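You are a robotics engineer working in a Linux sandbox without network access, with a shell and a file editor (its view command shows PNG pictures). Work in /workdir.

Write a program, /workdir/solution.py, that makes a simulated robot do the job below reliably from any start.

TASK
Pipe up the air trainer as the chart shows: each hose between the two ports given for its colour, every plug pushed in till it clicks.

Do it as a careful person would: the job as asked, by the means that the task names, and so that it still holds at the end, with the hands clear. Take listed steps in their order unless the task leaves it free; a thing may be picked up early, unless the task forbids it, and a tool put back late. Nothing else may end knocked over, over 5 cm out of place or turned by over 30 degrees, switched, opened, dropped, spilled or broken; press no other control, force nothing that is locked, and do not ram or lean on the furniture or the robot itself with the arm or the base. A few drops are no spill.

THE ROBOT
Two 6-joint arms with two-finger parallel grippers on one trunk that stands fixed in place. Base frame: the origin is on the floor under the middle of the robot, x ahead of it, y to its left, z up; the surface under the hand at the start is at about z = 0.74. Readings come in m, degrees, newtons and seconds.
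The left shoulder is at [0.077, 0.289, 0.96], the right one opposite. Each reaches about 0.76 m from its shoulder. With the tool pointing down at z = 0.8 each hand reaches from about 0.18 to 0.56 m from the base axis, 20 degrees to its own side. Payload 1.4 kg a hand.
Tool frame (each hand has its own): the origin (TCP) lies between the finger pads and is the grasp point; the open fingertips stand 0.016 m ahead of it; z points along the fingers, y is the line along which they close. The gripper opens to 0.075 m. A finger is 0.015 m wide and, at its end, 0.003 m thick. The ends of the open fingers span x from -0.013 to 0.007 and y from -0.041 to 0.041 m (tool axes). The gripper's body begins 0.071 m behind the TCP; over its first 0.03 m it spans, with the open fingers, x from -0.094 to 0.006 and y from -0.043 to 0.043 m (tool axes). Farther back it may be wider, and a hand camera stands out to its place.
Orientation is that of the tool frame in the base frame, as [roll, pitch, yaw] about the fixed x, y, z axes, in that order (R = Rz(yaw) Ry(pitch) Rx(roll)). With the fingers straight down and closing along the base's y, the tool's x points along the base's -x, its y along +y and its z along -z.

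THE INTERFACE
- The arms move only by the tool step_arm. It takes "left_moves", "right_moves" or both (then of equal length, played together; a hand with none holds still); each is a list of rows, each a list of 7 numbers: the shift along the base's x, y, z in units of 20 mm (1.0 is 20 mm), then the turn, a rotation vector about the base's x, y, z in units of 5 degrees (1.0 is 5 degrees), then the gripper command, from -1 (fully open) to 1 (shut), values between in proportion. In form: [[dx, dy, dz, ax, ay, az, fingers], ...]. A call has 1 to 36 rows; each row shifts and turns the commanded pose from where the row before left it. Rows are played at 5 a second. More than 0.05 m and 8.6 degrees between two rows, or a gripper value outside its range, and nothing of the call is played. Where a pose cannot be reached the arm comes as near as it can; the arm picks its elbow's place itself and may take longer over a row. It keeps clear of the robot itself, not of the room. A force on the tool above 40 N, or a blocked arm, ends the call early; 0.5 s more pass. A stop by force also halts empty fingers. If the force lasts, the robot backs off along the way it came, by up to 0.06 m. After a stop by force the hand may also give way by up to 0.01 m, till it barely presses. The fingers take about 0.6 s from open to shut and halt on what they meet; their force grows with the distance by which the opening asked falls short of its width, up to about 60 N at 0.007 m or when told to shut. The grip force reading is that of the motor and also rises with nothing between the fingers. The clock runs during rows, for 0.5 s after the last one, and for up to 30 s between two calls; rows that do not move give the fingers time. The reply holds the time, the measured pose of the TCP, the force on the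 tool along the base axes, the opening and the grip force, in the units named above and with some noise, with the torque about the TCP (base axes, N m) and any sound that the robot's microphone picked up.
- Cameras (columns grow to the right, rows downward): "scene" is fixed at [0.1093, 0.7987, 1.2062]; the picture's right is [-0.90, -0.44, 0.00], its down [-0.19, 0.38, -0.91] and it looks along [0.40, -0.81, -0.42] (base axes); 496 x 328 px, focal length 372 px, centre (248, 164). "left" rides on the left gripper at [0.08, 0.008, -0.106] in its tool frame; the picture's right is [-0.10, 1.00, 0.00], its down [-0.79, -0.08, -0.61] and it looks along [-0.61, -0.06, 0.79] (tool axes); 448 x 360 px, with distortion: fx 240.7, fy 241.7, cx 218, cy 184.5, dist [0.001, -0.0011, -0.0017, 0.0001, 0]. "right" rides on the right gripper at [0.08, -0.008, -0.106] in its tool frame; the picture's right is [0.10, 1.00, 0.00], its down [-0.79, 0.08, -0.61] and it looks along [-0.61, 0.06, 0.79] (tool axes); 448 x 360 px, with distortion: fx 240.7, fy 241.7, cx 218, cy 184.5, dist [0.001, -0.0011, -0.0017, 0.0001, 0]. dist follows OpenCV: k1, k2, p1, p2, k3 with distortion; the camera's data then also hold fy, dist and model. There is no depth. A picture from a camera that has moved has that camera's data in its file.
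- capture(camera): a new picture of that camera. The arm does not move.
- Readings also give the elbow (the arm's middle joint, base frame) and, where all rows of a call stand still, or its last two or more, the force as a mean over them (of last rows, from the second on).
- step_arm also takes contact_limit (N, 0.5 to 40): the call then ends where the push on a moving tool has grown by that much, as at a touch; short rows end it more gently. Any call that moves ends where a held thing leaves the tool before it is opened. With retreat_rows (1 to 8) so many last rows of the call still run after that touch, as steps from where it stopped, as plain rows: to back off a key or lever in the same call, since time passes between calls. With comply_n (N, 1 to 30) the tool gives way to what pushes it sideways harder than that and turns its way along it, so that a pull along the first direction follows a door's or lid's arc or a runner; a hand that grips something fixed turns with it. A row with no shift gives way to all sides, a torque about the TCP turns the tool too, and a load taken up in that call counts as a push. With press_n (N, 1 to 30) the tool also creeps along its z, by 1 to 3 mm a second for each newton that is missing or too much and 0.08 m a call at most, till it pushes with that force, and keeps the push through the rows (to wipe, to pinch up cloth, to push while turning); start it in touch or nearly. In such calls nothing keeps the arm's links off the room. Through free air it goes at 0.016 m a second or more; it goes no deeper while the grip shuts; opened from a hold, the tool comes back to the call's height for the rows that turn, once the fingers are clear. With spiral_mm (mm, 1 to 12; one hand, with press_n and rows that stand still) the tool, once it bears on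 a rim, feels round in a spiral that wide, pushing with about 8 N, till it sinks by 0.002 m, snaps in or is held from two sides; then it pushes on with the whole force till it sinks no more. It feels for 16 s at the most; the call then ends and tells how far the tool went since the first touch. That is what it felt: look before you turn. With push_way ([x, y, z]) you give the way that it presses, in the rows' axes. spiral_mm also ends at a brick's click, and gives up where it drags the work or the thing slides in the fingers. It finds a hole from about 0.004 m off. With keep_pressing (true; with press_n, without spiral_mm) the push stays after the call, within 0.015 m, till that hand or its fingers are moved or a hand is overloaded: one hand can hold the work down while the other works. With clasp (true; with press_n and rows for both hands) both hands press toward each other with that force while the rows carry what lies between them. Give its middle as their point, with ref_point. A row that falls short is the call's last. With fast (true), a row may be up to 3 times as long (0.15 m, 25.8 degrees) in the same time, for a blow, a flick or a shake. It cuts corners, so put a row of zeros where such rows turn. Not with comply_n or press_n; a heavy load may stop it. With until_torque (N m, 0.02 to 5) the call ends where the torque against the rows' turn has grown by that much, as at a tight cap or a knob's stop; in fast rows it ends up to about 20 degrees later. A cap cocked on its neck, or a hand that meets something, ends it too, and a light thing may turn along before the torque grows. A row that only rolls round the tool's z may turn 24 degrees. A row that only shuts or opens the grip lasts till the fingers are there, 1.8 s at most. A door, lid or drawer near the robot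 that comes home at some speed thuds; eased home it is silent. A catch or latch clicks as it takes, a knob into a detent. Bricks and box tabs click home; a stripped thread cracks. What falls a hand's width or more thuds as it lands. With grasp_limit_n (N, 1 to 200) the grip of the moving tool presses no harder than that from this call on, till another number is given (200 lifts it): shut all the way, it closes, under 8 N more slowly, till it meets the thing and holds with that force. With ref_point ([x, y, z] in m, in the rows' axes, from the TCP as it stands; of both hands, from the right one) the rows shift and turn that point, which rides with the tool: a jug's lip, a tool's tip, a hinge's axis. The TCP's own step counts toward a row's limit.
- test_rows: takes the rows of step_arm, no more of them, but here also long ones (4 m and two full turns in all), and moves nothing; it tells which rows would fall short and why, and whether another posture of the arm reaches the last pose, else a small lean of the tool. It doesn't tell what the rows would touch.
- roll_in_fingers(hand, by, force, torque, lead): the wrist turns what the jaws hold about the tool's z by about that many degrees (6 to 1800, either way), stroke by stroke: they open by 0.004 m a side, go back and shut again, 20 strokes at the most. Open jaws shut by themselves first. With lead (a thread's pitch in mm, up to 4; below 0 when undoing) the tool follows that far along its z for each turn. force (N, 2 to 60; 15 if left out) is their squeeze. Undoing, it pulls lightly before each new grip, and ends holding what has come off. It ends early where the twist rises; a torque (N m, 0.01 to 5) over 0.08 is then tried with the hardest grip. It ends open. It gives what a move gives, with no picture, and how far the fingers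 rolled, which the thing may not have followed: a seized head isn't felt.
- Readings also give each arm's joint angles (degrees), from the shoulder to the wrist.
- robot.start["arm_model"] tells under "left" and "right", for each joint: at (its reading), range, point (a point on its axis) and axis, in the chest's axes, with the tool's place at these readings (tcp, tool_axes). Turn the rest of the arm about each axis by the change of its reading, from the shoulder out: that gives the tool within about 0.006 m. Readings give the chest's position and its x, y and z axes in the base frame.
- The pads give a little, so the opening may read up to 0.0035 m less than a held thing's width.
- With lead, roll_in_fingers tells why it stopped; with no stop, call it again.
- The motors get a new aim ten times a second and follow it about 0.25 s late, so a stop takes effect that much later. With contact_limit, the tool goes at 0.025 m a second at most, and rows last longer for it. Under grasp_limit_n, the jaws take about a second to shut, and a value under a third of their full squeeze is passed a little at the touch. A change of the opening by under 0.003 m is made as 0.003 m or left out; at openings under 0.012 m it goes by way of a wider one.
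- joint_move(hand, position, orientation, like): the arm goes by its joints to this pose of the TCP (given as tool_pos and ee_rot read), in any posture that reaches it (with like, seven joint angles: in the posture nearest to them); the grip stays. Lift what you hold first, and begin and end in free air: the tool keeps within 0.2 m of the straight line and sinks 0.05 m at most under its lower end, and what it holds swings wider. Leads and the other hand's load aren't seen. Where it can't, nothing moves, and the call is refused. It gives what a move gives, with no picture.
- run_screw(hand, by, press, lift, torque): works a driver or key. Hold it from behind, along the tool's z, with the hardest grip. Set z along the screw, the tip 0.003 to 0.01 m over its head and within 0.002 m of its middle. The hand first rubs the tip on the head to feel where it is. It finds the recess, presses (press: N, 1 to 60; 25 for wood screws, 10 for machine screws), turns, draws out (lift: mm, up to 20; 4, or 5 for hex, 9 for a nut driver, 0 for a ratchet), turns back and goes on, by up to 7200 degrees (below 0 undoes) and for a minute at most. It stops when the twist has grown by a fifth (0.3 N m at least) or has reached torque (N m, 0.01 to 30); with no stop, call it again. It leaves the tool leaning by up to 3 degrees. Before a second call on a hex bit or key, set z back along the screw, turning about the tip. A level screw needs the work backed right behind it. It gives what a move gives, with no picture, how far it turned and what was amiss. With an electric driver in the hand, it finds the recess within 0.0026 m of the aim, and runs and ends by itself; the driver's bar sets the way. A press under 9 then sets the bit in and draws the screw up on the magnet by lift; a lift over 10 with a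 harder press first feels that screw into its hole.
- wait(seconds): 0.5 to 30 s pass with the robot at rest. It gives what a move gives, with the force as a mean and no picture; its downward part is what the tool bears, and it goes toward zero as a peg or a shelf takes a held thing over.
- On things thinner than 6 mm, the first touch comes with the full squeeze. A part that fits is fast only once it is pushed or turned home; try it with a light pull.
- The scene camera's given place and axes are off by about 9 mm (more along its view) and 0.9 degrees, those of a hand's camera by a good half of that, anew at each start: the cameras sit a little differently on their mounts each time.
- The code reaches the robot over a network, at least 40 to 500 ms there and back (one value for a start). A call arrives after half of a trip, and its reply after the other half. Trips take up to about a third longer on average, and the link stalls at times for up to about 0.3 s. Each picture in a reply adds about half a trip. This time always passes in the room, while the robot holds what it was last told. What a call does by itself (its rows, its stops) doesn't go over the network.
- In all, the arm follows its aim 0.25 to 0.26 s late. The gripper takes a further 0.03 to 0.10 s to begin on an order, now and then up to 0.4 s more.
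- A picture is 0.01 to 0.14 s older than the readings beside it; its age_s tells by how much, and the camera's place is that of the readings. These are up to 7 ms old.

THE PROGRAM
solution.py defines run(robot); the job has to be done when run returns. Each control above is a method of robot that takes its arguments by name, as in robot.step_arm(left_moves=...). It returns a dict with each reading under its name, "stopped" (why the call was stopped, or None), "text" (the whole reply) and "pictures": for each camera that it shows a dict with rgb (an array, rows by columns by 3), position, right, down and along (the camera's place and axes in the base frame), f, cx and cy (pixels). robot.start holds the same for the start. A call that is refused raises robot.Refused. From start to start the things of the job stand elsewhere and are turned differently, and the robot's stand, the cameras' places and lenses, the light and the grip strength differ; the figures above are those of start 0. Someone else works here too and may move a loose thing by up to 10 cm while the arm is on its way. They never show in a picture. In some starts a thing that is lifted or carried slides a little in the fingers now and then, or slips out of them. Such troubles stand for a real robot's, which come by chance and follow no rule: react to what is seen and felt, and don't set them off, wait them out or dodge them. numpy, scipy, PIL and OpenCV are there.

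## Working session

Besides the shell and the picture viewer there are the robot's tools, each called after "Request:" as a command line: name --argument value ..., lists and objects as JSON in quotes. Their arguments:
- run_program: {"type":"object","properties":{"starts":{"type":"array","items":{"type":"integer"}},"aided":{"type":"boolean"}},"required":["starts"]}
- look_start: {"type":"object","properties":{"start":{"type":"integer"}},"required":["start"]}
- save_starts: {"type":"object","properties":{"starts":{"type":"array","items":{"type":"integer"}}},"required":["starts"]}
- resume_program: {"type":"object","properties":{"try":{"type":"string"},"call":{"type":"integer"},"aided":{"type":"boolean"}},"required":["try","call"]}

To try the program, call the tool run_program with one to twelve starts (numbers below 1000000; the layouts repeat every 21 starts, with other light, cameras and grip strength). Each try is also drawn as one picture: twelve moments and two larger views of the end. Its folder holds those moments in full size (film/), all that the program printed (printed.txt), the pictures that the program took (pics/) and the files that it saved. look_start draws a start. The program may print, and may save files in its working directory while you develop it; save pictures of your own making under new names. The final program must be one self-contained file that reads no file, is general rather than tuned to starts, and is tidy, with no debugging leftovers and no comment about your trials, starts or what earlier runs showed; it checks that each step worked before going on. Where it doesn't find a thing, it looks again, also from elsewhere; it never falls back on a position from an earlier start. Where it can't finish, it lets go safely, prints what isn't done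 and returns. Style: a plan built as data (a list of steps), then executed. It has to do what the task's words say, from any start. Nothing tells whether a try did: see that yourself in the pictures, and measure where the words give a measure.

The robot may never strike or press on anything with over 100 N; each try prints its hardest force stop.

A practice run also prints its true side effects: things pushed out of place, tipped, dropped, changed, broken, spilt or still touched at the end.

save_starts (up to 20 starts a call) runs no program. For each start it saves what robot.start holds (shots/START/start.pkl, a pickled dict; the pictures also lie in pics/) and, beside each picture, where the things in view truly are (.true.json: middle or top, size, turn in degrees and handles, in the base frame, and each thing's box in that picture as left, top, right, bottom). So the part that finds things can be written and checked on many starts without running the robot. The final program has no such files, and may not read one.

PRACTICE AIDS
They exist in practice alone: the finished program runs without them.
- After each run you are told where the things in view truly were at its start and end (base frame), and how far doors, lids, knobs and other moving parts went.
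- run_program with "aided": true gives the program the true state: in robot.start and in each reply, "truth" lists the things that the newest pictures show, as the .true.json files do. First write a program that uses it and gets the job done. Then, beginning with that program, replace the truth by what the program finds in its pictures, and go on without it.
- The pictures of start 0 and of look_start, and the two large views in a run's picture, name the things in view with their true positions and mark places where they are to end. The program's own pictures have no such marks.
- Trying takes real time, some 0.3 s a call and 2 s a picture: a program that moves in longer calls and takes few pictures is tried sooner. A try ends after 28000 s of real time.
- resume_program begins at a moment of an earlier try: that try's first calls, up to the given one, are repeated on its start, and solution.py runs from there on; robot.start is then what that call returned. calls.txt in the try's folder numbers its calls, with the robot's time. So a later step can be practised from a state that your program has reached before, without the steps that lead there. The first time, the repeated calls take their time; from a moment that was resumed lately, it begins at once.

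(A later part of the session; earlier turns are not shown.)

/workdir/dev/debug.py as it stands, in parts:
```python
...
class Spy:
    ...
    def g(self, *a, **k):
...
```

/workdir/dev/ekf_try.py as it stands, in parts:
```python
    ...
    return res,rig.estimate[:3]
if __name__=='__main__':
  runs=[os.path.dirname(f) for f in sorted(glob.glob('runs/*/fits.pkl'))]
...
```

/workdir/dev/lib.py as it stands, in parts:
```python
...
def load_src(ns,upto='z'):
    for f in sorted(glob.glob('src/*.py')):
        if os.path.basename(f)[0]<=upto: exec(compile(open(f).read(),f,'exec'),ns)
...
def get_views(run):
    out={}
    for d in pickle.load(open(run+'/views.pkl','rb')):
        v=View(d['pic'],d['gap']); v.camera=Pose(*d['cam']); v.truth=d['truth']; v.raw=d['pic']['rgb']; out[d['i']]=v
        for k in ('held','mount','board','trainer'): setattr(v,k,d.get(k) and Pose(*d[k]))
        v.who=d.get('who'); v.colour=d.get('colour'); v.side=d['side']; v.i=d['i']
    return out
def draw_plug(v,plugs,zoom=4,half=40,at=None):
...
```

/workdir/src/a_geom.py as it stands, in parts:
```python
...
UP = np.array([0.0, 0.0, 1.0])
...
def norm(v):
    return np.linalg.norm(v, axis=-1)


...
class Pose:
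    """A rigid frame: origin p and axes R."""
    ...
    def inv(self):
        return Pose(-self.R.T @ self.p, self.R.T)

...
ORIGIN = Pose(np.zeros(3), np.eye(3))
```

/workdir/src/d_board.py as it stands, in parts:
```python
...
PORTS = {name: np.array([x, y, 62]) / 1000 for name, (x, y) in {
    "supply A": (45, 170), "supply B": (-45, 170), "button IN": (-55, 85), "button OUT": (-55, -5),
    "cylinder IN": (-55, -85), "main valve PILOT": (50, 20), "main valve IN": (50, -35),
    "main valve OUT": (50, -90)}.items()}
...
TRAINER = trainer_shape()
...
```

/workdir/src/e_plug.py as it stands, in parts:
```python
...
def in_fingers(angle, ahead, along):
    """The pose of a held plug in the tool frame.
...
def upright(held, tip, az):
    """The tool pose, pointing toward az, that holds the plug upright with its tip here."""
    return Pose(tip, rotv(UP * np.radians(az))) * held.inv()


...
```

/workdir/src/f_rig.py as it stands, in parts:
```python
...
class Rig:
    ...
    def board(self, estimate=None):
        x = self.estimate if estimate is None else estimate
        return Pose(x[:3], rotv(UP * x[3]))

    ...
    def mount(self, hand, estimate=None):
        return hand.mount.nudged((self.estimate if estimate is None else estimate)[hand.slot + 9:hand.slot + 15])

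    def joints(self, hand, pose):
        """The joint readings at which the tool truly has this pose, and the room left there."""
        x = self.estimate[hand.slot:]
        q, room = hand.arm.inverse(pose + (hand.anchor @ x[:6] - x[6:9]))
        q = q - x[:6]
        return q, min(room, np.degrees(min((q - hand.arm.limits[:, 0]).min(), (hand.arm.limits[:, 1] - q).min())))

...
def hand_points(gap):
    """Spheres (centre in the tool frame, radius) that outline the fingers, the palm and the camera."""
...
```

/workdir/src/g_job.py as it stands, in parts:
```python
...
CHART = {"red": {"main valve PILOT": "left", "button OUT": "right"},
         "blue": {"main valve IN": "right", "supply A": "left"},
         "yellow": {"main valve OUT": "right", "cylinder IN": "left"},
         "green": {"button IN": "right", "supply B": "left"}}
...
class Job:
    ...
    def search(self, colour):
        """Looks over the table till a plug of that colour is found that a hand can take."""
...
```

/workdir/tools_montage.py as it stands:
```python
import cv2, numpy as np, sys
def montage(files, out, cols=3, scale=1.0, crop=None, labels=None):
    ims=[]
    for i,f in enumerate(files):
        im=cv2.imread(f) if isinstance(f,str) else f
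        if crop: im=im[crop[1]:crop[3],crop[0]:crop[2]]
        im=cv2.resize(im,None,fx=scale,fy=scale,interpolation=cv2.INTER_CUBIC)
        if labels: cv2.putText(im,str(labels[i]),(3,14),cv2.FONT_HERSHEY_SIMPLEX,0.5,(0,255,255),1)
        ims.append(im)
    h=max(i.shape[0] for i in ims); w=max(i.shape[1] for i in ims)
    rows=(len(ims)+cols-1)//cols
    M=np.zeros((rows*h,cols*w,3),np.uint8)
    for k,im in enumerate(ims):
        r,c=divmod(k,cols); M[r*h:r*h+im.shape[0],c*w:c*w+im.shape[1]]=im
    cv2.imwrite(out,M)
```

```bash
cd /workdir && grep -v sight runs/019_start2/trace.txt | awk '$1>=506 && $1<=580' | sed 's/ <475 85 812 t.>//' | cut -c1-150; echo ....;  grep -v sight runs/019_start2/trace.txt | awk '$1>=84 && $1<=131' | sed -E 's/R\([^)]*\)//' | cut -c1-150
```

```text
506 941s < plug_in  = None L(401 191 895 t3 a54 g13.3) <398 191 897 t2>
506 941s > plug_in green supply B
506 941s < approach [left supply B] = -40 L(401 191 895 t3 a54 g13.3) <398 191 897 t2>
508 947s > insert left green supply B -40
510 950s < line_up [left green] = None L(487 172 835 t0 a54 g12.9) <483 172 834 t2>
512 952s < line_up [left green] = None L(486 172 830 t0 a54 g12.9) <483 172 830 t2>
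513 952s < tip_offset [left supply B] = [-2.9, 2.7, 3.3] L(486 172 830 t0 a54 g12.9) <483 172 830 t2>
515 958s < tip_offset [left supply B] = [-1.6, 1.6, -3.5] L(488 171 824 t0 a54 g12.9) <485 170 823 t2>
515 958s < feel_in [left supply B] = True L(488 171 824 t0 a54 g12.9) <485 170 823 t2>
516 961s      push [479.0, 178.1, 826.3] F [-1.4, 0.3, 12.6] <484 171 818 t2>
517 963s      push [481.4, 177.6, 828.8] F [-3.4, 1.1, 11.6] <484 171 818 t3>
517 963s < push [left] = False L(487 173 817 t1 a54 g12.9) <484 171 818 t3>
518 963s < tip_offset [left supply B] = [-1.4, 1.4, -8.5] L(487 171 818 t2 a54 g12.9) <484 171 818 t3>
518 963s < sink [left supply B] = 0.008527 L(487 171 818 t2 a54 g12.9) <484 171 818 t3>
522 972s < close_on [left green] = None L(489 169 819 t0 a22 g12.9) <485 171 818 t2>
522 972s < steepen [left green supply B] = None L(489 169 819 t0 a22 g12.9) <485 171 818 t2>
523 974s      push [479.2, 173.8, 825.6] F [0.1, 0.5, 22.8] <484 171 816 t2>
524 976s      push [476.3, 174.6, 819.5] F [-4.0, 0.8, 30.9] <484 170 816 t3>
525 977s    ! play [] stopped in row 3 (left hand): the force on the tool passed its limit at 46 N (the readings are from after the stop); the command
525 977s      push [483.0, 172.0, 828.1] F [-6.8, 2.1, 16.8] <484 170 815 t3>
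526 978s      push [483.5, 172.9, 828.0] F [-7.6, 1.8, 16.1] <484 170 815 t3>
526 978s < push [left] = False L(488 170 814 t2 a22 g12.9) <484 170 815 t3>
530 985s < close_on [left green] = None L(488 169 818 t0 a22 g12.9) <484 170 815 t2>
530 985s < steepen [left green supply B] = None L(488 169 818 t0 a22 g12.9) <484 170 815 t2>
531 987s      push [478.1, 175.3, 822.7] F [-2.3, 1.1, 25.5] <484 170 815 t3>
532 989s    ! play [] stopped in row 4 (left hand): the force on the tool passed its limit at 45 N (the readings are from after the stop); the command
532 989s      push [483.7, 173.3, 829.5] F [-7.4, 2.3, 15.4] <484 170 815 t3>
533 990s      push [484.1, 172.6, 829.6] F [-6.7, 1.9, 14.1] <485 170 815 t2>
533 990s < push [left] = False L(488 169 816 t2 a22 g12.9) <485 170 815 t2>
538 997s < close_on [left green] = None L(488 170 818 t0 a21 g12.9) <485 170 815 t2>
538 997s < steepen [left green supply B] = None L(488 170 818 t0 a21 g12.9) <485 170 815 t2>
539 1000s      push [476.4, 176.1, 822.2] F [-3.0, 0.7, 25.3] <484 170 815 t3>
540 1001s    ! play [] stopped in row 4 (left hand): the force on the tool passed its limit at 44 N (the readings are from after the stop); the comman
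540 1001s      push [481.6, 173.7, 829.0] F [-0.6, 0.9, 16.9] <484 170 815 t3>
541 1002s      push [482.2, 173.0, 829.2] F [-6.3, 3.0, 15.1] <484 170 815 t2>
541 1002s < push [left] = False L(488 169 815 t3 a21 g12.9) <484 170 815 t2>
541 1002s X insert the green plug did not click in supply B L(488 169 815 t3 a21 g12.9) <484 170 815 t2>
541 1002s X plug_in the green plug did not click in supply B L(488 169 815 t3 a21 g12.9) <484 170 815 t2>
541 1002s > pick_up green
541 1002s < pick_up  = None L(488 169 815 t3 a21 g12.9) <484 170 815 t2>
541 1002s > hand_over green
541 1002s < hand_over  = None L(488 169 815 t3 a21 g12.9) <484 170 815 t2>
541 1002s > plug_in green button IN
541 1002s < plug_in  = None L(488 169 815 t3 a21 g12.9) <484 170 815 t2>
541 1002s > plug_in green supply B
541 1002s < approach [left supply B] = -40 L(488 169 815 t3 a21 g12.9) <484 170 815 t2>
542 1005s > insert left green supply B -40
546 1010s < line_up [left green] = None L(488 172 835 t0 a21 g12.9) <483 172 834 t1>
548 1013s < line_up [left green] = None L(485 173 831 t0 a21 g12.9) <481 173 831 t1>
549 1013s < tip_offset [left supply B] = [-3.7, 3.5, 4.0] L(485 173 831 t0 a21 g12.9) <481 173 831 t1>
551 1018s < tip_offset [left supply B] = [-6.4, 4.4, 0.5] L(483 173 827 t1 a21 g12.9) <479 174 827 t2>
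553 1023s < tip_offset [left supply B] = [-6.3, 4.3, 0.5] L(483 174 828 t1 a21 g12.9) <479 174 827 t2>
555 1028s < tip_offset [left supply B] = [-6.2, 4.3, 0.5] L(483 173 828 t2 a21 g12.9) <479 174 827 t2>
557 1033s < tip_offset [left supply B] = [-6.1, 4.2, 0.5] L(484 173 828 t2 a21 g12.9) <479 174 827 t3>
559 1038s < tip_offset [left supply B] = [-5.9, 4.1, 0.5] L(484 173 827 t2 a21 g12.9) <480 174 827 t3>
561 1043s < tip_offset [left supply B] = [-5.8, 4.0, 0.5] L(484 173 827 t2 a21 g12.9) <480 174 827 t4>
563 1048s < tip_offset [left supply B] = [-5.6, 3.9, 0.5] L(484 173 828 t3 a21 g12.9) <480 173 827 t4>
563 1048s < feel_in [left supply B] = False L(484 173 828 t3 a21 g12.9) <480 173 827 t4>
568 1056s < line_up [left green] = None L(484 174 836 t0 a21 g12.9) <479 175 835 t1>
572 1061s < line_up [left green] = None L(484 173 831 t0 a21 g12.9) <480 173 831 t1>
573 1061s < tip_offset [left supply B] = [-4.2, 2.9, 4.4] L(484 173 831 t1 a21 g12.9) <480 173 831 t1>
575 1066s < tip_offset [left supply B] = [-6.6, 3.7, 0.4] L(483 173 827 t1 a21 g12.9) <478 174 827 t2>
577 1072s < tip_offset [left supply B] = [-6.6, 3.7, 0.5] L(483 174 828 t1 a21 g12.9) <478 174 827 t2>
579 1077s < tip_offset [left supply B] = [-6.4, 3.6, 0.4] L(483 174 827 t2 a21 g12.9) <479 174 827 t3>
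....
84 154s < tip_offset [left main valve PILOT] = [-0.8, 1.1, -7.8] L(584 18 819 t3 a66 g13.3)  <581 19 819 t3> <547 -117 900 t1>
85 157s      push [574.9, 31.4, 823.6] F [-2.3, -0.5, 32.3] <581 22 827 t3> <546 -118 900 t1>
86 159s      push [582.2, 32.3, 839.6] F [-8.2, 3.5, 32.1] <586 27 834 t4> <546 -118 900 t1>
86 159s < push [left] = False L(587 26 829 t4 a66 g13.3)  <586 27 834 t4> <546 -118 900 t1>
87 159s < tip_offset [left main valve PILOT] = [6.3, 6.6, 8.2] L(588 26 835 t5 a66 g13.3)  <586 27 835 t5> <546 -118 900 t1>
88 164s      push [585.7, 28.4, 839.9] F [0.1, -1.3, 10.9] <588 22 827 t8> <547 -118 900 t1>
89 165s      push [588.3, 26.8, 844.9] F [2.2, -1.4, 3.7] <588 22 827 t8> <547 -118 900 t1>
89 165s < push [left] = False L(592 22 833 t7 a66 g13.3)  <588 22 827 t8> <547 -118 900 t1>
90 165s < tip_offset [left main valve PILOT] = [5.0, 5.8, 0.7] L(590 22 828 t8 a66 g13.3)  <588 22 827 t8> <547 -118 900 t1>
91 168s    ! play [] stopped in row 7 (left hand): the force on the tool passed its limit at 48 N (the readings are from after the stop); the commande
91 168s      push [585.7, 34.9, 846.4] F [-7.8, 4.5, 17.9] <589 30 838 t5> <547 -118 900 t1>
92 169s      push [586.3, 36.8, 847.5] F [-8.4, 4.4, 29.1] <590 31 841 t6> <546 -118 900 t1>
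92 169s < push [left] = False L(591 30 837 t6 a66 g13.3)  <590 31 841 t6> <546 -118 900 t1>
93 169s < tip_offset [left main valve PILOT] = [11.0, 10.0, 14.2] L(592 31 840 t7 a66 g13.3)  <590 31 841 t6> <546 -118 900 t1>
94 174s      push [582.3, 38.8, 823.1] F [2.1, -2.0, 15.2] <587 29 817 t3> <547 -118 900 t1>
95 176s      push [586.9, 39.0, 828.7] F [-6.5, 3.4, 31.8] <589 32 822 t1> <546 -118 900 t1>
95 176s < push [left] = False L(591 34 817 t1 a66 g13.3)  <589 32 822 t1> <546 -118 900 t1>
96 176s < tip_offset [left main valve PILOT] = [8.3, 13.7, -4.2] L(592 32 823 t1 a66 g13.3)  <589 32 823 t1> <546 -118 900 t1>
96 176s < sink [left main valve PILOT] = 0.004156 L(592 32 823 t1 a66 g13.3)  <589 32 823 t1> <546 -118 900 t1>
101 184s < line_up [left red] = None L(581 26 837 t1 a66 g12.9)  <578 29 827 t1> <547 -118 900 t1>
105 189s < line_up [left red] = None L(573 23 826 t2 a66 g12.9)  <569 22 825 t2> <547 -118 900 t1>
106 189s < tip_offset [left main valve PILOT] = [-13.3, 3.7, -1.5] L(572 22 826 t2 a66 g12.9)  <569 22 825 t2> <547 -118 900 t1>
108 194s < tip_offset [left main valve PILOT] = [-14.1, 4.1, -6.0] L(571 24 821 t3 a66 g12.9)  <568 22 821 t3> <547 -118 899 t1>
108 194s < feel_in [left main valve PILOT] = False L(571 24 821 t3 a66 g12.9)  <568 22 821 t3> <547 -118 899 t1>
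113 202s < line_up [left red] = None L(583 19 835 t0 a66 g12.9)  <581 19 836 t0> <547 -118 899 t1>
115 204s < line_up [left red] = None L(582 20 830 t0 a66 g12.9)  <580 20 831 t1> <547 -118 899 t1>
116 204s < tip_offset [left main valve PILOT] = [-0.8, 0.6, 4.1] L(582 20 831 t0 a66 g12.9)  <580 20 831 t0> <547 -118 899 t1>
118 208s < tip_offset [left main valve PILOT] = [-0.7, 0.9, -4.3] L(583 19 823 t1 a66 g12.9)  <580 20 823 t1> <547 -118 899 t1>
118 208s < feel_in [left main valve PILOT] = True L(583 19 823 t1 a66 g12.9)  <580 20 823 t1> <547 -118 899 t1>
119 212s      push [573.1, 29.3, 816.3] F [-4.2, 2.5, 30.9] <580 20 821 t1> <546 -118 900 t1>
120 214s    ! play [] stopped in row 3 (left hand): the force on the tool passed its limit at 51 N (the readings are from after the stop); the command
120 214s      push [578.1, 26.7, 833.7] F [-12.2, 6.4, 17.2] <580 20 826 t1> <546 -118 900 t1>
120 214s < push [left] = False L(583 21 822 t2 a66 g12.9)  <580 20 826 t1> <546 -118 900 t1>
121 214s < tip_offset [left main valve PILOT] = [0.1, 0.7, -1.4] L(583 20 825 t2 a66 g12.9)  <580 20 826 t1> <546 -118 900 t1>
122 218s      push [576.6, 23.9, 825.4] F [-6.4, 5.1, 18.4] <581 19 818 t4> <546 -118 899 t1>
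123 219s      push [578.7, 23.3, 828.8] F [-5.5, 5.9, 17.8] <581 19 818 t3> <546 -118 899 t1>
123 219s < push [left] = False L(583 18 817 t2 a66 g12.9)  <581 19 818 t3> <546 -118 899 t1>
124 219s < tip_offset [left main valve PILOT] = [-0.3, 0.4, -9.0] L(584 19 818 t1 a66 g12.9)  <581 19 818 t3> <546 -118 899 t1>
124 219s < sink [left main valve PILOT] = 0.008961 L(584 19 818 t1 a66 g12.9)  <581 19 818 t3> <546 -118 899 t1>
129 230s < close_on [left red] = None L(583 19 819 t0 a29 g13.3)  <580 20 818 t1> <547 -118 899 t1>
129 230s < steepen [left red main valve PILOT] = None L(583 19 819 t0 a29 g13.3)  <580 20 818 t1> <547 -118 899 t1>
130 232s    ! play ['heard: snap'] 
130 232s      push [572.6, 30.0, 812.4] F [-4.3, 1.7, 23.1] <579 20 812 t2> <546 -118 899 t1>
131 234s      push [575.9, 27.7, 815.9] F [1.4, 1.0, 20.1] <579 20 812 t2> <546 -118 899 t1>
131 234s < push [left] = True L(581 21 807 t3 a29 g12.9)  <579 20 812 t2> <546 -118 899 t1>
131 234s < insert  = None L(581 21 807 t3 a29 g12.9)  <579 20 812 t2> <546 -118 899 t1>
```

```bash
cd /workdir && grep -v sight runs/019_start1/trace.txt | grep -B14 -A8 "stopped in row" | cut -c1-170; cat dev/m.py; cat dev/lib.py
```

```text
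387 540s      push [575.9, 3.8, 819.7] F [-8.4, -2.5, 5.0] <580 10 812 t1> <528 139 896 t1>
387 540s < push [right] = True L(530 139 896 t1 a66 g13.0) R(582 9 809 t3 a34 g13.3) <580 10 812 t1> <528 139 896 t1>
387 540s < insert  = None L(530 139 896 t1 a66 g13.0) R(582 9 809 t3 a34 g13.3) <580 10 812 t1> <528 139 896 t1>
389 544s < plug_in  = None L(530 139 896 t1 a66 g13.0) <580 10 812 t1> <528 138 896 t1>
389 544s > plug_in yellow cylinder IN
389 544s < approach [left cylinder IN] = -32 L(530 139 896 t1 a66 g13.0) <580 10 812 t1> <528 138 896 t1>
391 550s > insert left yellow cylinder IN -32
393 551s < line_up [left yellow] = None L(475 19 835 t0 a66 g13.0) <580 10 812 t1> <472 15 835 t0>
395 552s < line_up [left yellow] = None L(474 18 830 t0 a66 g13.0) <580 10 812 t1> <472 17 830 t0>
396 552s < tip_offset [left cylinder IN] = [-3.5, 2.4, 3.2] L(474 19 830 t0 a66 g13.0) <580 10 812 t1> <472 17 830 t0>
398 556s < tip_offset [left cylinder IN] = [-0.8, 1.3, -1.6] L(477 18 825 t1 a66 g13.0) <580 10 812 t1> <475 16 826 t1>
400 560s < tip_offset [left cylinder IN] = [-0.4, 0.8, -3.8] L(477 17 823 t1 a66 g13.0) <580 10 812 t1> <475 15 823 t0>
400 560s < feel_in [left cylinder IN] = True L(477 17 823 t1 a66 g13.0) <580 10 812 t1> <475 15 823 t0>
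401 563s      push [469.5, 22.3, 820.2] F [-8.4, 3.9, 15.9] <580 10 812 t1> <475 15 815 t1>
402 565s    ! play [] stopped in row 3 (left hand): the force on the tool passed its limit at 43 N (the readings are from after the stop); the commanded pose is now the m
402 565s      push [473.0, 19.9, 823.9] F [-11.3, 6.6, 7.1] <580 10 812 t0> <476 15 814 t3>
402 565s < push [left] = False L(480 16 813 t1 a66 g12.9) <580 10 812 t0> <476 15 814 t3>
403 565s < tip_offset [left cylinder IN] = [1.5, -0.5, -13.3] L(479 16 813 t1 a66 g12.9) <580 10 812 t0> <476 15 814 t3>
403 565s < sink [left cylinder IN] = 0.01333 L(479 16 813 t1 a66 g12.9) <580 10 812 t0> <476 15 814 t3>
408 574s < close_on [left yellow] = None L(477 16 818 t0 a21 g13.0) <580 10 812 t0> <475 15 814 t1>
408 574s < steepen [left yellow cylinder IN] = None L(477 16 818 t0 a21 g13.0) <580 10 812 t0> <475 15 814 t1>
409 576s    ! play ['heard: snap'] 
409 576s      push [471.3, 20.3, 827.6] F [-2.0, 1.0, 15.4] <580 10 812 t0> <475 15 813 t1>
exec(open('/workdir/dev/lib.py').read())
load_src(globals())
run=sorted(glob.glob('runs/'+sys.argv[1]+'*'))[-1]
V=get_views(run)
ids=[int(a) for a in sys.argv[2].split(',')] if ',' in sys.argv[2] else [i for i in V if int(sys.argv[2].split('-')[0])<=i<=int(sys.argv[2].split('-')[1])]
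ims=[]
for i in ids:
    v=V[i]; im=np.ascontiguousarray(v.raw[...,::-1]).copy()
    cv2.putText(im,'%d %s %s'%(i,v.side,v.who),(4,14),0,0.45,(0,255,255),1); ims.append(im)
c=int(sys.argv[3]) if len(sys.argv)>3 else 4
while len(ims)%c: ims.append(ims[0]*0)
cv2.imwrite('tmp/m1.png',np.vstack([np.hstack(ims[k:k+c]) for k in range(0,len(ims),c)]))
print(ids)
import sys,glob,pickle,json,time,os
os.chdir('/workdir'); sys.path.insert(0,'/workdir')
from tools_montage import montage
def load_src(ns,upto='z'):
    for f in sorted(glob.glob('src/*.py')):
        if os.path.basename(f)[0]<=upto: exec(compile(open(f).read(),f,'exec'),ns)
def log_pics(path):
    """(name, hand, picture, last reading, truth)"""
    L=pickle.load(open(path,'rb')); last=L[0][2]; out=[]
    for i,(n,kw,r) in enumerate(L):
        if 'left_tool_pos' in r: last=r
        for h,p in r.get('pictures',{}).items():
            if h!='scene': out.append((path.split('/')[1]+'_%d%s'%(i,h[0]),h,p,last,r.get('truth')))
    return out
def get_views(run):
    out={}
    for d in pickle.load(open(run+'/views.pkl','rb')):
        v=View(d['pic'],d['gap']); v.camera=Pose(*d['cam']); v.truth=d['truth']; v.raw=d['pic']['rgb']; out[d['i']]=v
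        for k in ('held','mount','board','trainer'): setattr(v,k,d.get(k) and Pose(*d[k]))
        v.who=d.get('who'); v.colour=d.get('colour'); v.side=d['side']; v.i=d['i']
    return out
def draw_plug(v,plugs,zoom=4,half=40,at=None):
    im=cv2.resize(np.ascontiguousarray(v.raw[...,::-1]),None,fx=zoom,fy=zoom,interpolation=cv2.INTER_CUBIC)
    for p in plugs:
        loc=v.camera.inv()*p
        for q in list(PLUG.outline(v,loc)[1])+list(v.pixels(loc([[0,0,0],[0,0,0.05]]))):
            cv2.circle(im,tuple(int(round((c+.5)*zoom-.5)) for c in q),1,(255,255,255),-1)
    if half is None: return im
    c=v.pixels(v.camera.inv()(plugs[0](MIDDLE) if at is None else at)); x,y=(np.clip(c,half,v.size-half)*zoom).astype(int)
    return im[y-half*zoom:y+half*zoom,x-half*zoom:x+half*zoom]
```

```bash
cd /workdir && python3 dev/m.py 019_start3 198,202,207,212,238,245,251,254 && python3 - <<'E'
import pickle
L=pickle.load(open('/workdir/runs/019_start3/log.pkl','rb'))
for i in range(204,213):
    n,kw,r=L[i]
    print(i,n,len(kw.get('left_moves',[])),r.get('left_tool_pos'),r.get('left_opening'),[([round(c*1e3) for c in t['centre']],t.get('tilt')) for t in r.get('truth',[]) if t['name']=='blue hose plug'])
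E
```

```text
[198, 202, 207, 212, 238, 245, 251, 254]
204 step_arm 7 [0.3937, 0.0456, 0.905] 0.0749 [([375, -8, 882], 30), ([356, -28, 1189], 14)]
205 capture 0 None None [([375, -8, 882], 30), ([356, -28, 1189], 14)]
206 wait 0 [0.393, 0.0455, 0.9051] 0.0749 [([375, -8, 882], 30), ([356, -28, 1189], 14)]
207 capture 0 None None [([375, -8, 882], 30), ([356, -28, 1189], 14)]
208 step_arm 6 [0.3835, -0.0022, 0.8953] 0.0749 [([377, -20, 881], 29), ([356, -28, 1189], 14)]
209 step_arm 2 [0.3868, -0.0019, 0.8965] 0.0749 [([377, -17, 880], 29), ([356, -28, 1189], 14)]
210 step_arm 2 [0.3834, 0.0003, 0.8927] 0.0749 [([375, -15, 880], 30), ([356, -28, 1189], 14)]
211 step_arm 3 [0.3849, -0.0003, 0.8929] 0.0129 [([373, -17, 882], 32), ([356, -28, 1189], 14)]
212 capture 0 None None [([373, -17, 882], 32), ([356, -28, 1189], 14)]
```

View /workdir/tmp/m1.png

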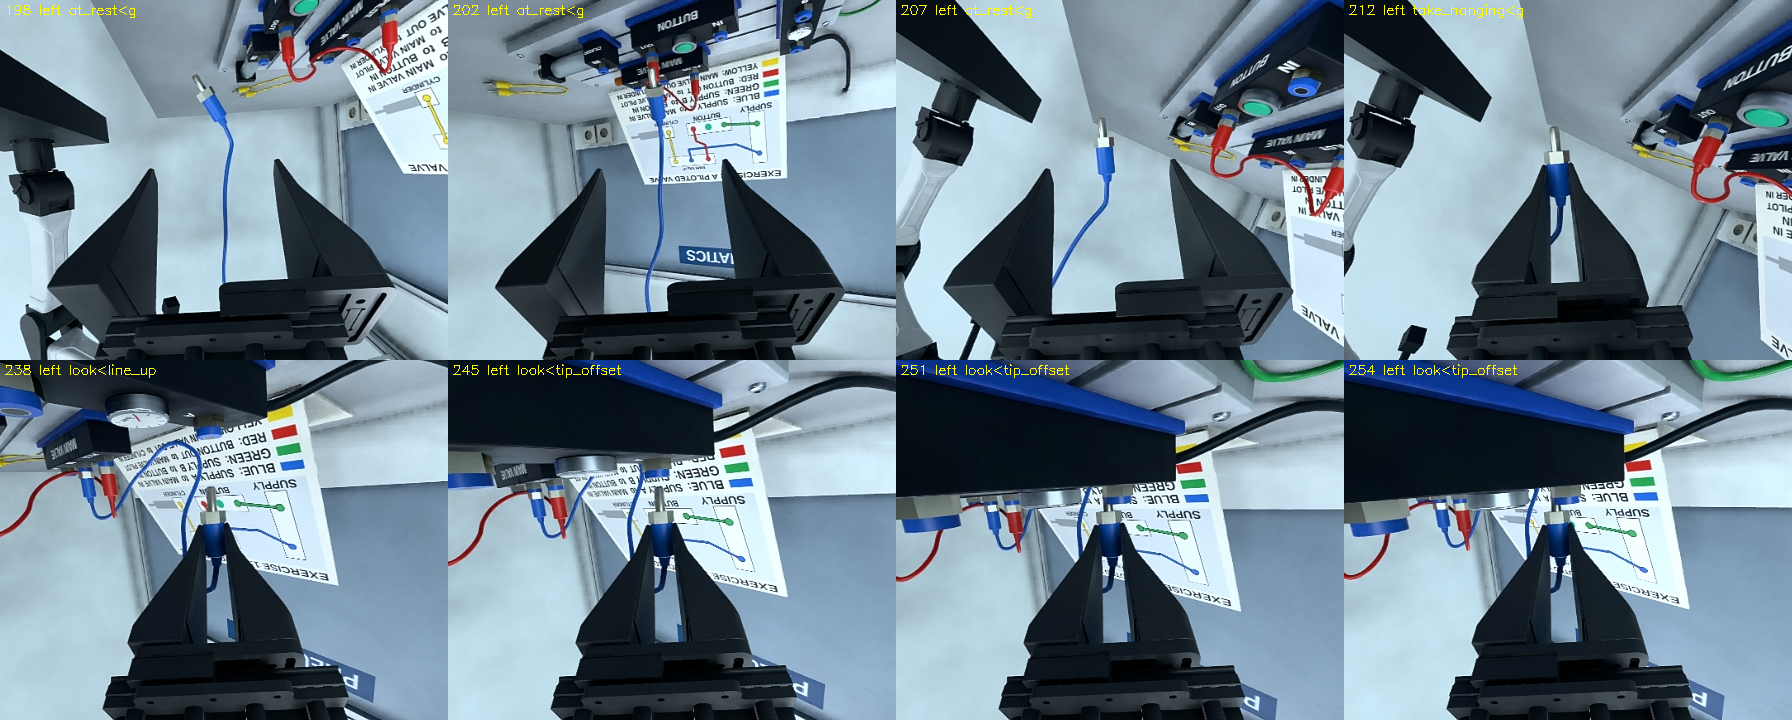

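```bash
cd /workdir && for s in 0 1 2 3; do echo start $s; grep -E "hose \[|< side_grasp|< take_hanging|< approach" runs/019_start$s/trace.txt | python3 -c "
import sys,re
for l in sys.stdin:
    if 'hose [' in l: h=l.split('] ')[1].strip()
    elif 'side_grasp' in l: g=re.search(r'\[(\w+)\] = \[P\(.*?(az\S+ el\d+)\) P\(.*?(az\S+ el\d+)',l).groups()
    elif 'take_hanging' in l: print('  ',l.split()[0],g,h,re.search(g[0][0].upper()+r'\(.*?(a\d+)',l).group(1))
    else: print('      ',l.split(' L(')[0].split(' R(')[0].split('<')[1])
"; done; python3 dev/m.py 019_start1 410-420
```

```text
start 0
   44 ('left', 'az91 el9', 'az-71 el70') [-12.0, 16.0, 0.0] a62
   64 ('right', 'az-64 el27', 'az72 el72') [-18.0, -4.0, 0.0] a54
        approach [left main valve PILOT] = -48
        approach [right button OUT] = 40
   181 ('right', 'az-94 el4', 'az56 el61') [-4.0, 0.0, 0.0] a58
   220 ('left', 'az57 el28', 'az-94 el78') [-12.0, -10.0, 0.0] a54
        approach [right main valve IN] = 40
        approach [left supply A] = -40
   298 ('left', 'az106 el8', 'az-70 el70') [-16.0, 14.0, 0.0] a62
   319 ('right', 'az-59 el28', 'az77 el72') [-20.0, -4.0, 0.0] a54
        approach [right main valve OUT] = 40
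        approach [left cylinder IN] = -28
   402 ('right', 'az-37 el11', 'az63 el55') [20.0, 6.0, 0.0] a54
   425 ('left', 'az74 el29', 'az-70 el76') [22.0, -20.0, 0.0] a54
        approach [right button IN] = 32
        approach [left supply B] = -40
start 1
   59 ('left', 'az-48 el9', 'az-56 el45') [10.0, -16.0, 0.0] a54
   82 ('right', 'az-66 el29', 'az88 el80') [10.0, 34.0, 0.0] a54
        approach [left main valve PILOT] = -40
        approach [right button OUT] = 40
   187 ('right', 'az-78 el2', 'az56 el60') [-6.0, 2.0, 0.0] a58
   240 ('left', 'az63 el25', 'az-97 el77') [-12.0, -12.0, 0.0] a54
        approach [right main valve IN] = 60
        approach [left supply A] = -40
   337 ('left', 'az93 el6', 'az-56 el71') [-14.0, 16.0, 0.0] a66
   364 ('right', 'az-47 el24', 'az96 el72') [-20.0, -10.0, 0.0] a54
        approach [right main valve OUT] = 40
        approach [left cylinder IN] = -32
   447 ('right', 'az-5 el9', 'az62 el50') [12.0, 20.0, 0.0] a54
   483 ('left', 'az57 el32', 'az-93 el81') [6.0, -36.0, 0.0] a54
        approach [right button IN] = 32
        approach [left supply B] = -40
start 2
   44 ('left', 'az-37 el18', 'az-60 el49') [2.0, -8.0, 0.0] a66
   65 ('right', 'az-66 el21', 'az80 el71') [12.0, 30.0, 0.0] a54
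        approach [left main valve PILOT] = -52
        approach [right button OUT] = 40
   207 ('right', 'az-124 el3', 'az55 el61') [-4.0, 0.0, 0.0] a58
   227 ('left', 'az68 el27', 'az-97 el80') [-12.0, -12.0, 0.0] a54
        approach [right main valve IN] = 60
        approach [left supply A] = -40
   354 ('left', 'az113 el5', 'az-22 el57') [12.0, 22.0, 0.0] a54
   374 ('right', 'az-95 el32', 'az90 el86') [14.0, 0.0, 0.0] a54
        approach [right main valve OUT] = 40
        approach [left cylinder IN] = -28
   463 ('right', 'az-16 el9', 'az62 el52') [20.0, 8.0, 0.0] a54
   483 ('left', 'az82 el30', 'az-60 el77') [22.0, -20.0, 0.0] a54
        approach [right button IN] = 32
        approach [left supply B] = -40
        approach [left supply B] = -40
        approach [left supply B] = -40
        approach [left supply B] = -40
start 3
   56 ('left', 'az28 el8', 'az-61 el53') [20.0, -6.0, 0.0] a54
   76 ('right', 'az-73 el26', 'az70 el74') [18.0, 16.0, 0.0] a54
        approach [left main valve PILOT] = -40
        approach [right button OUT] = 40
   191 ('right', 'az-11 el3', 'az57 el57') [6.0, 0.0, 0.0] a58
   212 ('left', 'az-21 el32', 'az-106 el58') [-18.0, 0.0, 0.0] a66
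        approach [right main valve IN] = 40
        approach [left supply A] = -40
[414, 417]
```

View /workdir/tmp/m1.png

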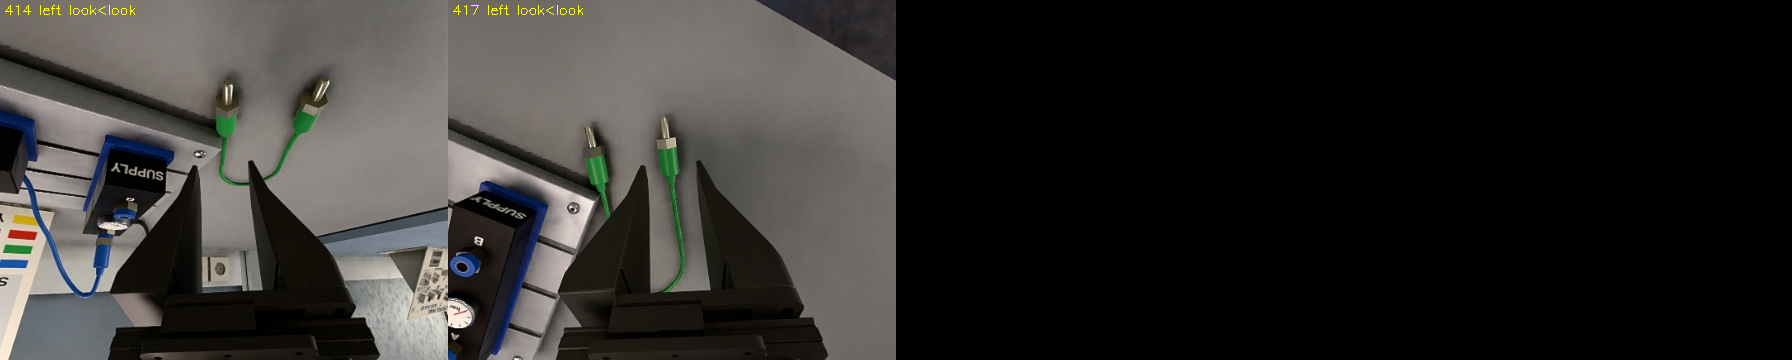

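```bash
cd /workdir && cat dev/t_plan.py | head -30; cat > dev/t_room.py <<'E'
exec(open('/workdir/dev/lib.py').read()); load_src(globals())
class R: pass
r=R(); r.start=pickle.load(open('shots/0/start.pkl','rb'))
job=Job(r); rig=job.rig
for y0 in (-0.05,0.1):
  rig.estimate[1]=y0; job.seated={}
  for colour,ports in CHART.items():
    for port,side in ports.items():
        hand=job.hands[side=='right']; s='%5.2f %-17s %-5s'%(y0,port,side)
        for a in (54,58,62,66,70):
            held=in_fingers(a,0.008,0.036); out=[]
            for az in np.arange(-92.,93,4):
                pose=upright(held,job.port(port)-UP*0.01,az)
                if min(rig.joints(hand,pose+UP*z)[1] for z in (0,0.1))<8: continue
                pts,rad=hand_points(0.03); 
                boxes=np.array(TRAINER.bounds+[PORTS[p]+[[-0.008,-0.008,0],[0.008,0.008,0.07]] for p in job.seated])
                loc=rig.board().inv()(pose(pts))[:,None]
                d=norm(np.maximum(np.maximum(boxes[:,0]-loc,loc-boxes[:,1]),0)).min(1)-rad
                far=pts[:,2]<-0.05
                out.append((az,d[far].min()*1e3,d[~far].min()*1e3))
            out=np.array(out); ok=out[(out[:,2]>3)]
            b=ok[np.argmax(np.minimum(ok[:,1],20)-abs(ok[:,0]+40*hand.outward)/50)]
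            at=out[np.argmin(abs(out[:,0]+40*hand.outward))]
            s+=' | a%d: az%3.0f %2.0f/%2.0f (40: %3.0f)'%(a,*b,at[1])
        print(s); job.seated[port]=colour
E
python3 dev/t_room.py
```

```text
exec(open('/workdir/dev/lib.py').read()); load_src(globals())
import types
s=pickle.load(open('shots/0/start.pkl','rb'))
job=Job(types.SimpleNamespace(start=s)); rig=job.rig
print(in_fingers(52,.009,.037).p, angle_of(in_fingers(52,.009,.037)), squeezed(in_fingers(52,.009,.037)).p, upright(in_fingers(52,.009,.037),[0,0,0],0).p)
for y0 in (-0.05,0.0,0.05,0.1):
    job.rig.estimate[1]=y0; job.seated={}
    print('y0',y0)
    for colour,ports in CHART.items():
        for h in job.hands: h.held=in_fingers(52,.009,.037)
        for k,(port,side) in enumerate(ports.items()):
            h=job.hands[side=='right']; o=job.other(h); t=time.time()
            az=job.approach(h,port); pose=upright(h.held,job.port(port),az)
            txt='%s %s az %d free %.0f room %.0f steep %s'%(port,side,az,1e3*job.clearance(pose,.03),rig.joints(h,pose)[1],[round(rig.joints(h,upright(in_fingers(a,.004,.04),job.port(port),az))[1]) for a in (22,30,40)])
            if k==0:
                sb=job.standby(o,pose+UP*.008,colour); txt+=' standby %s az %.0f apart %.0f clear %.0f room %.0f %.0f'%((sb.p-pose.p).round(3),azimuth(sb.R[:,2]),1e3*hands_apart(sb,pose),1e3*job.clearance(sb+UP*-.03,.02),rig.joints(o,sb)[1],rig.joints(o,sb+UP*.08)[1])
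            print('  ',txt,'%.1fs'%(time.time()-t))
            job.seated[port]=colour
for colour in CHART:
    h,o=job.hands; hp=job.holding_pose(h,colour); spot=job.hang_spot()
    print(colour,hp.p.round(3),rig.joints(h,hp)[1].round())
    for az in (90,80,70,40,30,20):
        R=tool(az,48); pose=Pose(spot-R@[.018,0,.12],R); print('    az',az,rig.joints(o,pose)[1].round(),round(1e3*hands_apart(pose,hp)),end='')
    print(); R=tool(72,80); p=Pose(spot,R); print('   release',rig.joints(o,p)[1].round(),rig.joints(o,p+heading(72)*-.05)[1].round(),hands_apart(p,hp).round(3), 'take',hands_apart(upright(o.held,spot-UP*.032,50),hp).round(3))
ab=job.abreast(); print(hands_apart(*[v[0] for v in ab.values()]),[rig.joints(h,v[0])[1] for h,v in ab.items()])
-0.05 main valve PILOT  left  | a54: az-48 22/14 (40:  12) | a58: az-48 14/15 (40:   5) | a62: az-52  8/16 (40:  -1) | a66: az-52  5/17 (40: -10) | a70: az-52  5/18 (40: -15)
-0.05 button OUT        right | a54: az 40 56/14 (40:  56) | a58: az 40 52/15 (40:  52) | a62: az 40 49/16 (40:  49) | a66: az 40 46/17 (40:  46) | a70: az 40 43/18 (40:  43)
-0.05 main valve IN     right | a54: az 60 23/14 (40:  18) | a58: az 64 21/15 (40:   8) | a62: az 68 23/16 (40:  -1) | a66: az 68 22/17 (40: -10) | a70: az 64 13/18 (40: -18)
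-0.05 supply A          left  | a54: az-40 57/14 (40:  57) | a58: az-40 50/15 (40:  50) | a62: az-40 42/16 (40:  42) | a66: az-40 34/17 (40:  34) | a70: az-40 26/18 (40:  26)
-0.05 main valve OUT    right | a54: az 56 21/14 (40:  16) | a58: az 64 27/15 (40:   7) | a62: az 64 23/16 (40:  -2) | a66: az 68 22/17 (40: -11) | a70: az 64 13/18 (40: -18)
-0.05 cylinder IN       left  | a54: az-28 25/14 (40:  11) | a58: az-32 21/15 (40:  12) | a62: az-32 22/16 (40:  12) | a66: az-32 22/17 (40:  13) | a70: az-32 23/18 (40:  13)
-0.05 button IN         right | a54: az 36 20/14 (40:  15) | a58: az 36 21/15 (40:  16) | a62: az 36 22/16 (40:  16) | a66: az 36 23/17 (40:  17) | a70: az 36 23/18 (40:  18)
-0.05 supply B          left  | a54: az-40 67/14 (40:  67) | a58: az-40 65/15 (40:  65) | a62: az-40 61/16 (40:  61) | a66: az-40 54/17 (40:  54) | a70: az-40 48/18 (40:  48)
 0.10 main valve PILOT  left  | a54: az-48 22/14 (40:  12) | a58: az-48 14/15 (40:   5) | a62: az-52  8/16 (40:  -1) | a66: az-52  5/17 (40: -10) | a70: az-52  5/18 (40: -15)
 0.10 button OUT        right | a54: az 40 56/14 (40:  56) | a58: az 40 52/15 (40:  52) | a62: az 40 49/16 (40:  49) | a66: az 40 46/17 (40:  46) | a70: az 40 43/18 (40:  43)
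 0.10 main valve IN     right | a54: az 60 23/14 (40:  18) | a58: az 64 21/15 (40:   8) | a62: az 68 23/16 (40:  -1) | a66: az 68 22/17 (40: -10) | a70: az 64 13/18 (40: -18)
 0.10 supply A          left  | a54: az-40 57/14 (40:  57) | a58: az-40 50/15 (40:  50) | a62: az-40 42/16 (40:  42) | a66: az-40 34/17 (40:  34) | a70: az-40 26/18 (40:  26)
 0.10 main valve OUT    right | a54: az 56 21/14 (40:  16) | a58: az 64 27/15 (40:   7) | a62: az 64 23/16 (40:  -2) | a66: az 68 22/17 (40: -11) | a70: az 64 13/18 (40: -18)
 0.10 cylinder IN       left  | a54: az-28 25/14 (40:  11) | a58: az-32 21/15 (40:  12) | a62: az-32 22/16 (40:  12) | a66: az-32 22/17 (40:  13) | a70: az-32 23/18 (40:  13)
 0.10 button IN         right | a54: az 36 20/14 (40:  15) | a58: az 36 21/15 (40:  16) | a62: az 36 22/16 (40:  16) | a66: az 36 23/17 (40:  17) | a70: az 36 23/18 (40:  18)
 0.10 supply B          left  | a54: az-40 67/14 (40:  67) | a58: az-40 65/15 (40:  65) | a62: az-40 61/16 (40:  61) | a66: az-40 54/17 (40:  54) | a70: az-40 48/18 (40:  48)
```

```bash
cd /workdir && cat > dev/t_inhand.py <<'E'
exec(open('/workdir/dev/lib.py').read()); load_src(globals())
def dataset(runs):
    out=[]
    for run in runs:
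        V=get_views(run); last=None
        for i,v in V.items():
            if not (v.held and v.trainer and 'line_up' in v.who and v.truth): continue
            btn=[t for t in v.truth if 'button' in t['name']]
            y0=round((v.board.p[1])/0.05)*0.05
            B=Pose([0.53,y0,0.74],np.eye(3)); cam=B*v.trainer.inv()
            est=v.mount.inv()*v.held
            P=[np.array(t['centre']) for t in v.truth if t['name']==v.colour+' hose plug']
            c=min(P,key=lambda p:norm(cam.inv()(p)-est([0,0,.025])))
            err=est.inv()(cam.inv()(c))-[0,0,.025]
            out.append((run,i,v,est,err))
    return out
if __name__=='__main__':
    D=dataset(sorted(glob.glob('runs/019*')))
    ims=[]
    for k,(run,i,v,est,err) in enumerate(D):
        if k%4==0:
            v.camera=ORIGIN; im=draw_plug(v,[est],3,55); cv2.putText(im,'%s %d %s'%(run[-1],i,(err*1e3).round(1)),(3,14),0,.45,(0,255,255),1); ims.append(im)
    while len(ims)%6: ims.append(ims[0]*0)
    cv2.imwrite('tmp/m1.png',np.vstack([np.hstack(ims[k:k+6]) for k in range(0,len(ims),6)]))
    print(len(D), np.array([d[4] for d in D]).std(0)*1e3, np.array([d[4] for d in D]).mean(0)*1e3); print(D[0][2].truth[1])
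E
python3 dev/t_inhand.py
```

```text
81 [1.80341184 0.37773176 0.57720162] [ 0.91569272 -0.03986395 -0.19541975]
{'name': 'blue hose plug', 'centre': [0.367, 0.392, 0.747], 'size': [0.014, 0.014, 0.05], 'yaw': -98.0, 'tilt': 90, 'foot_top_z': [0.74, 0.754]}
```

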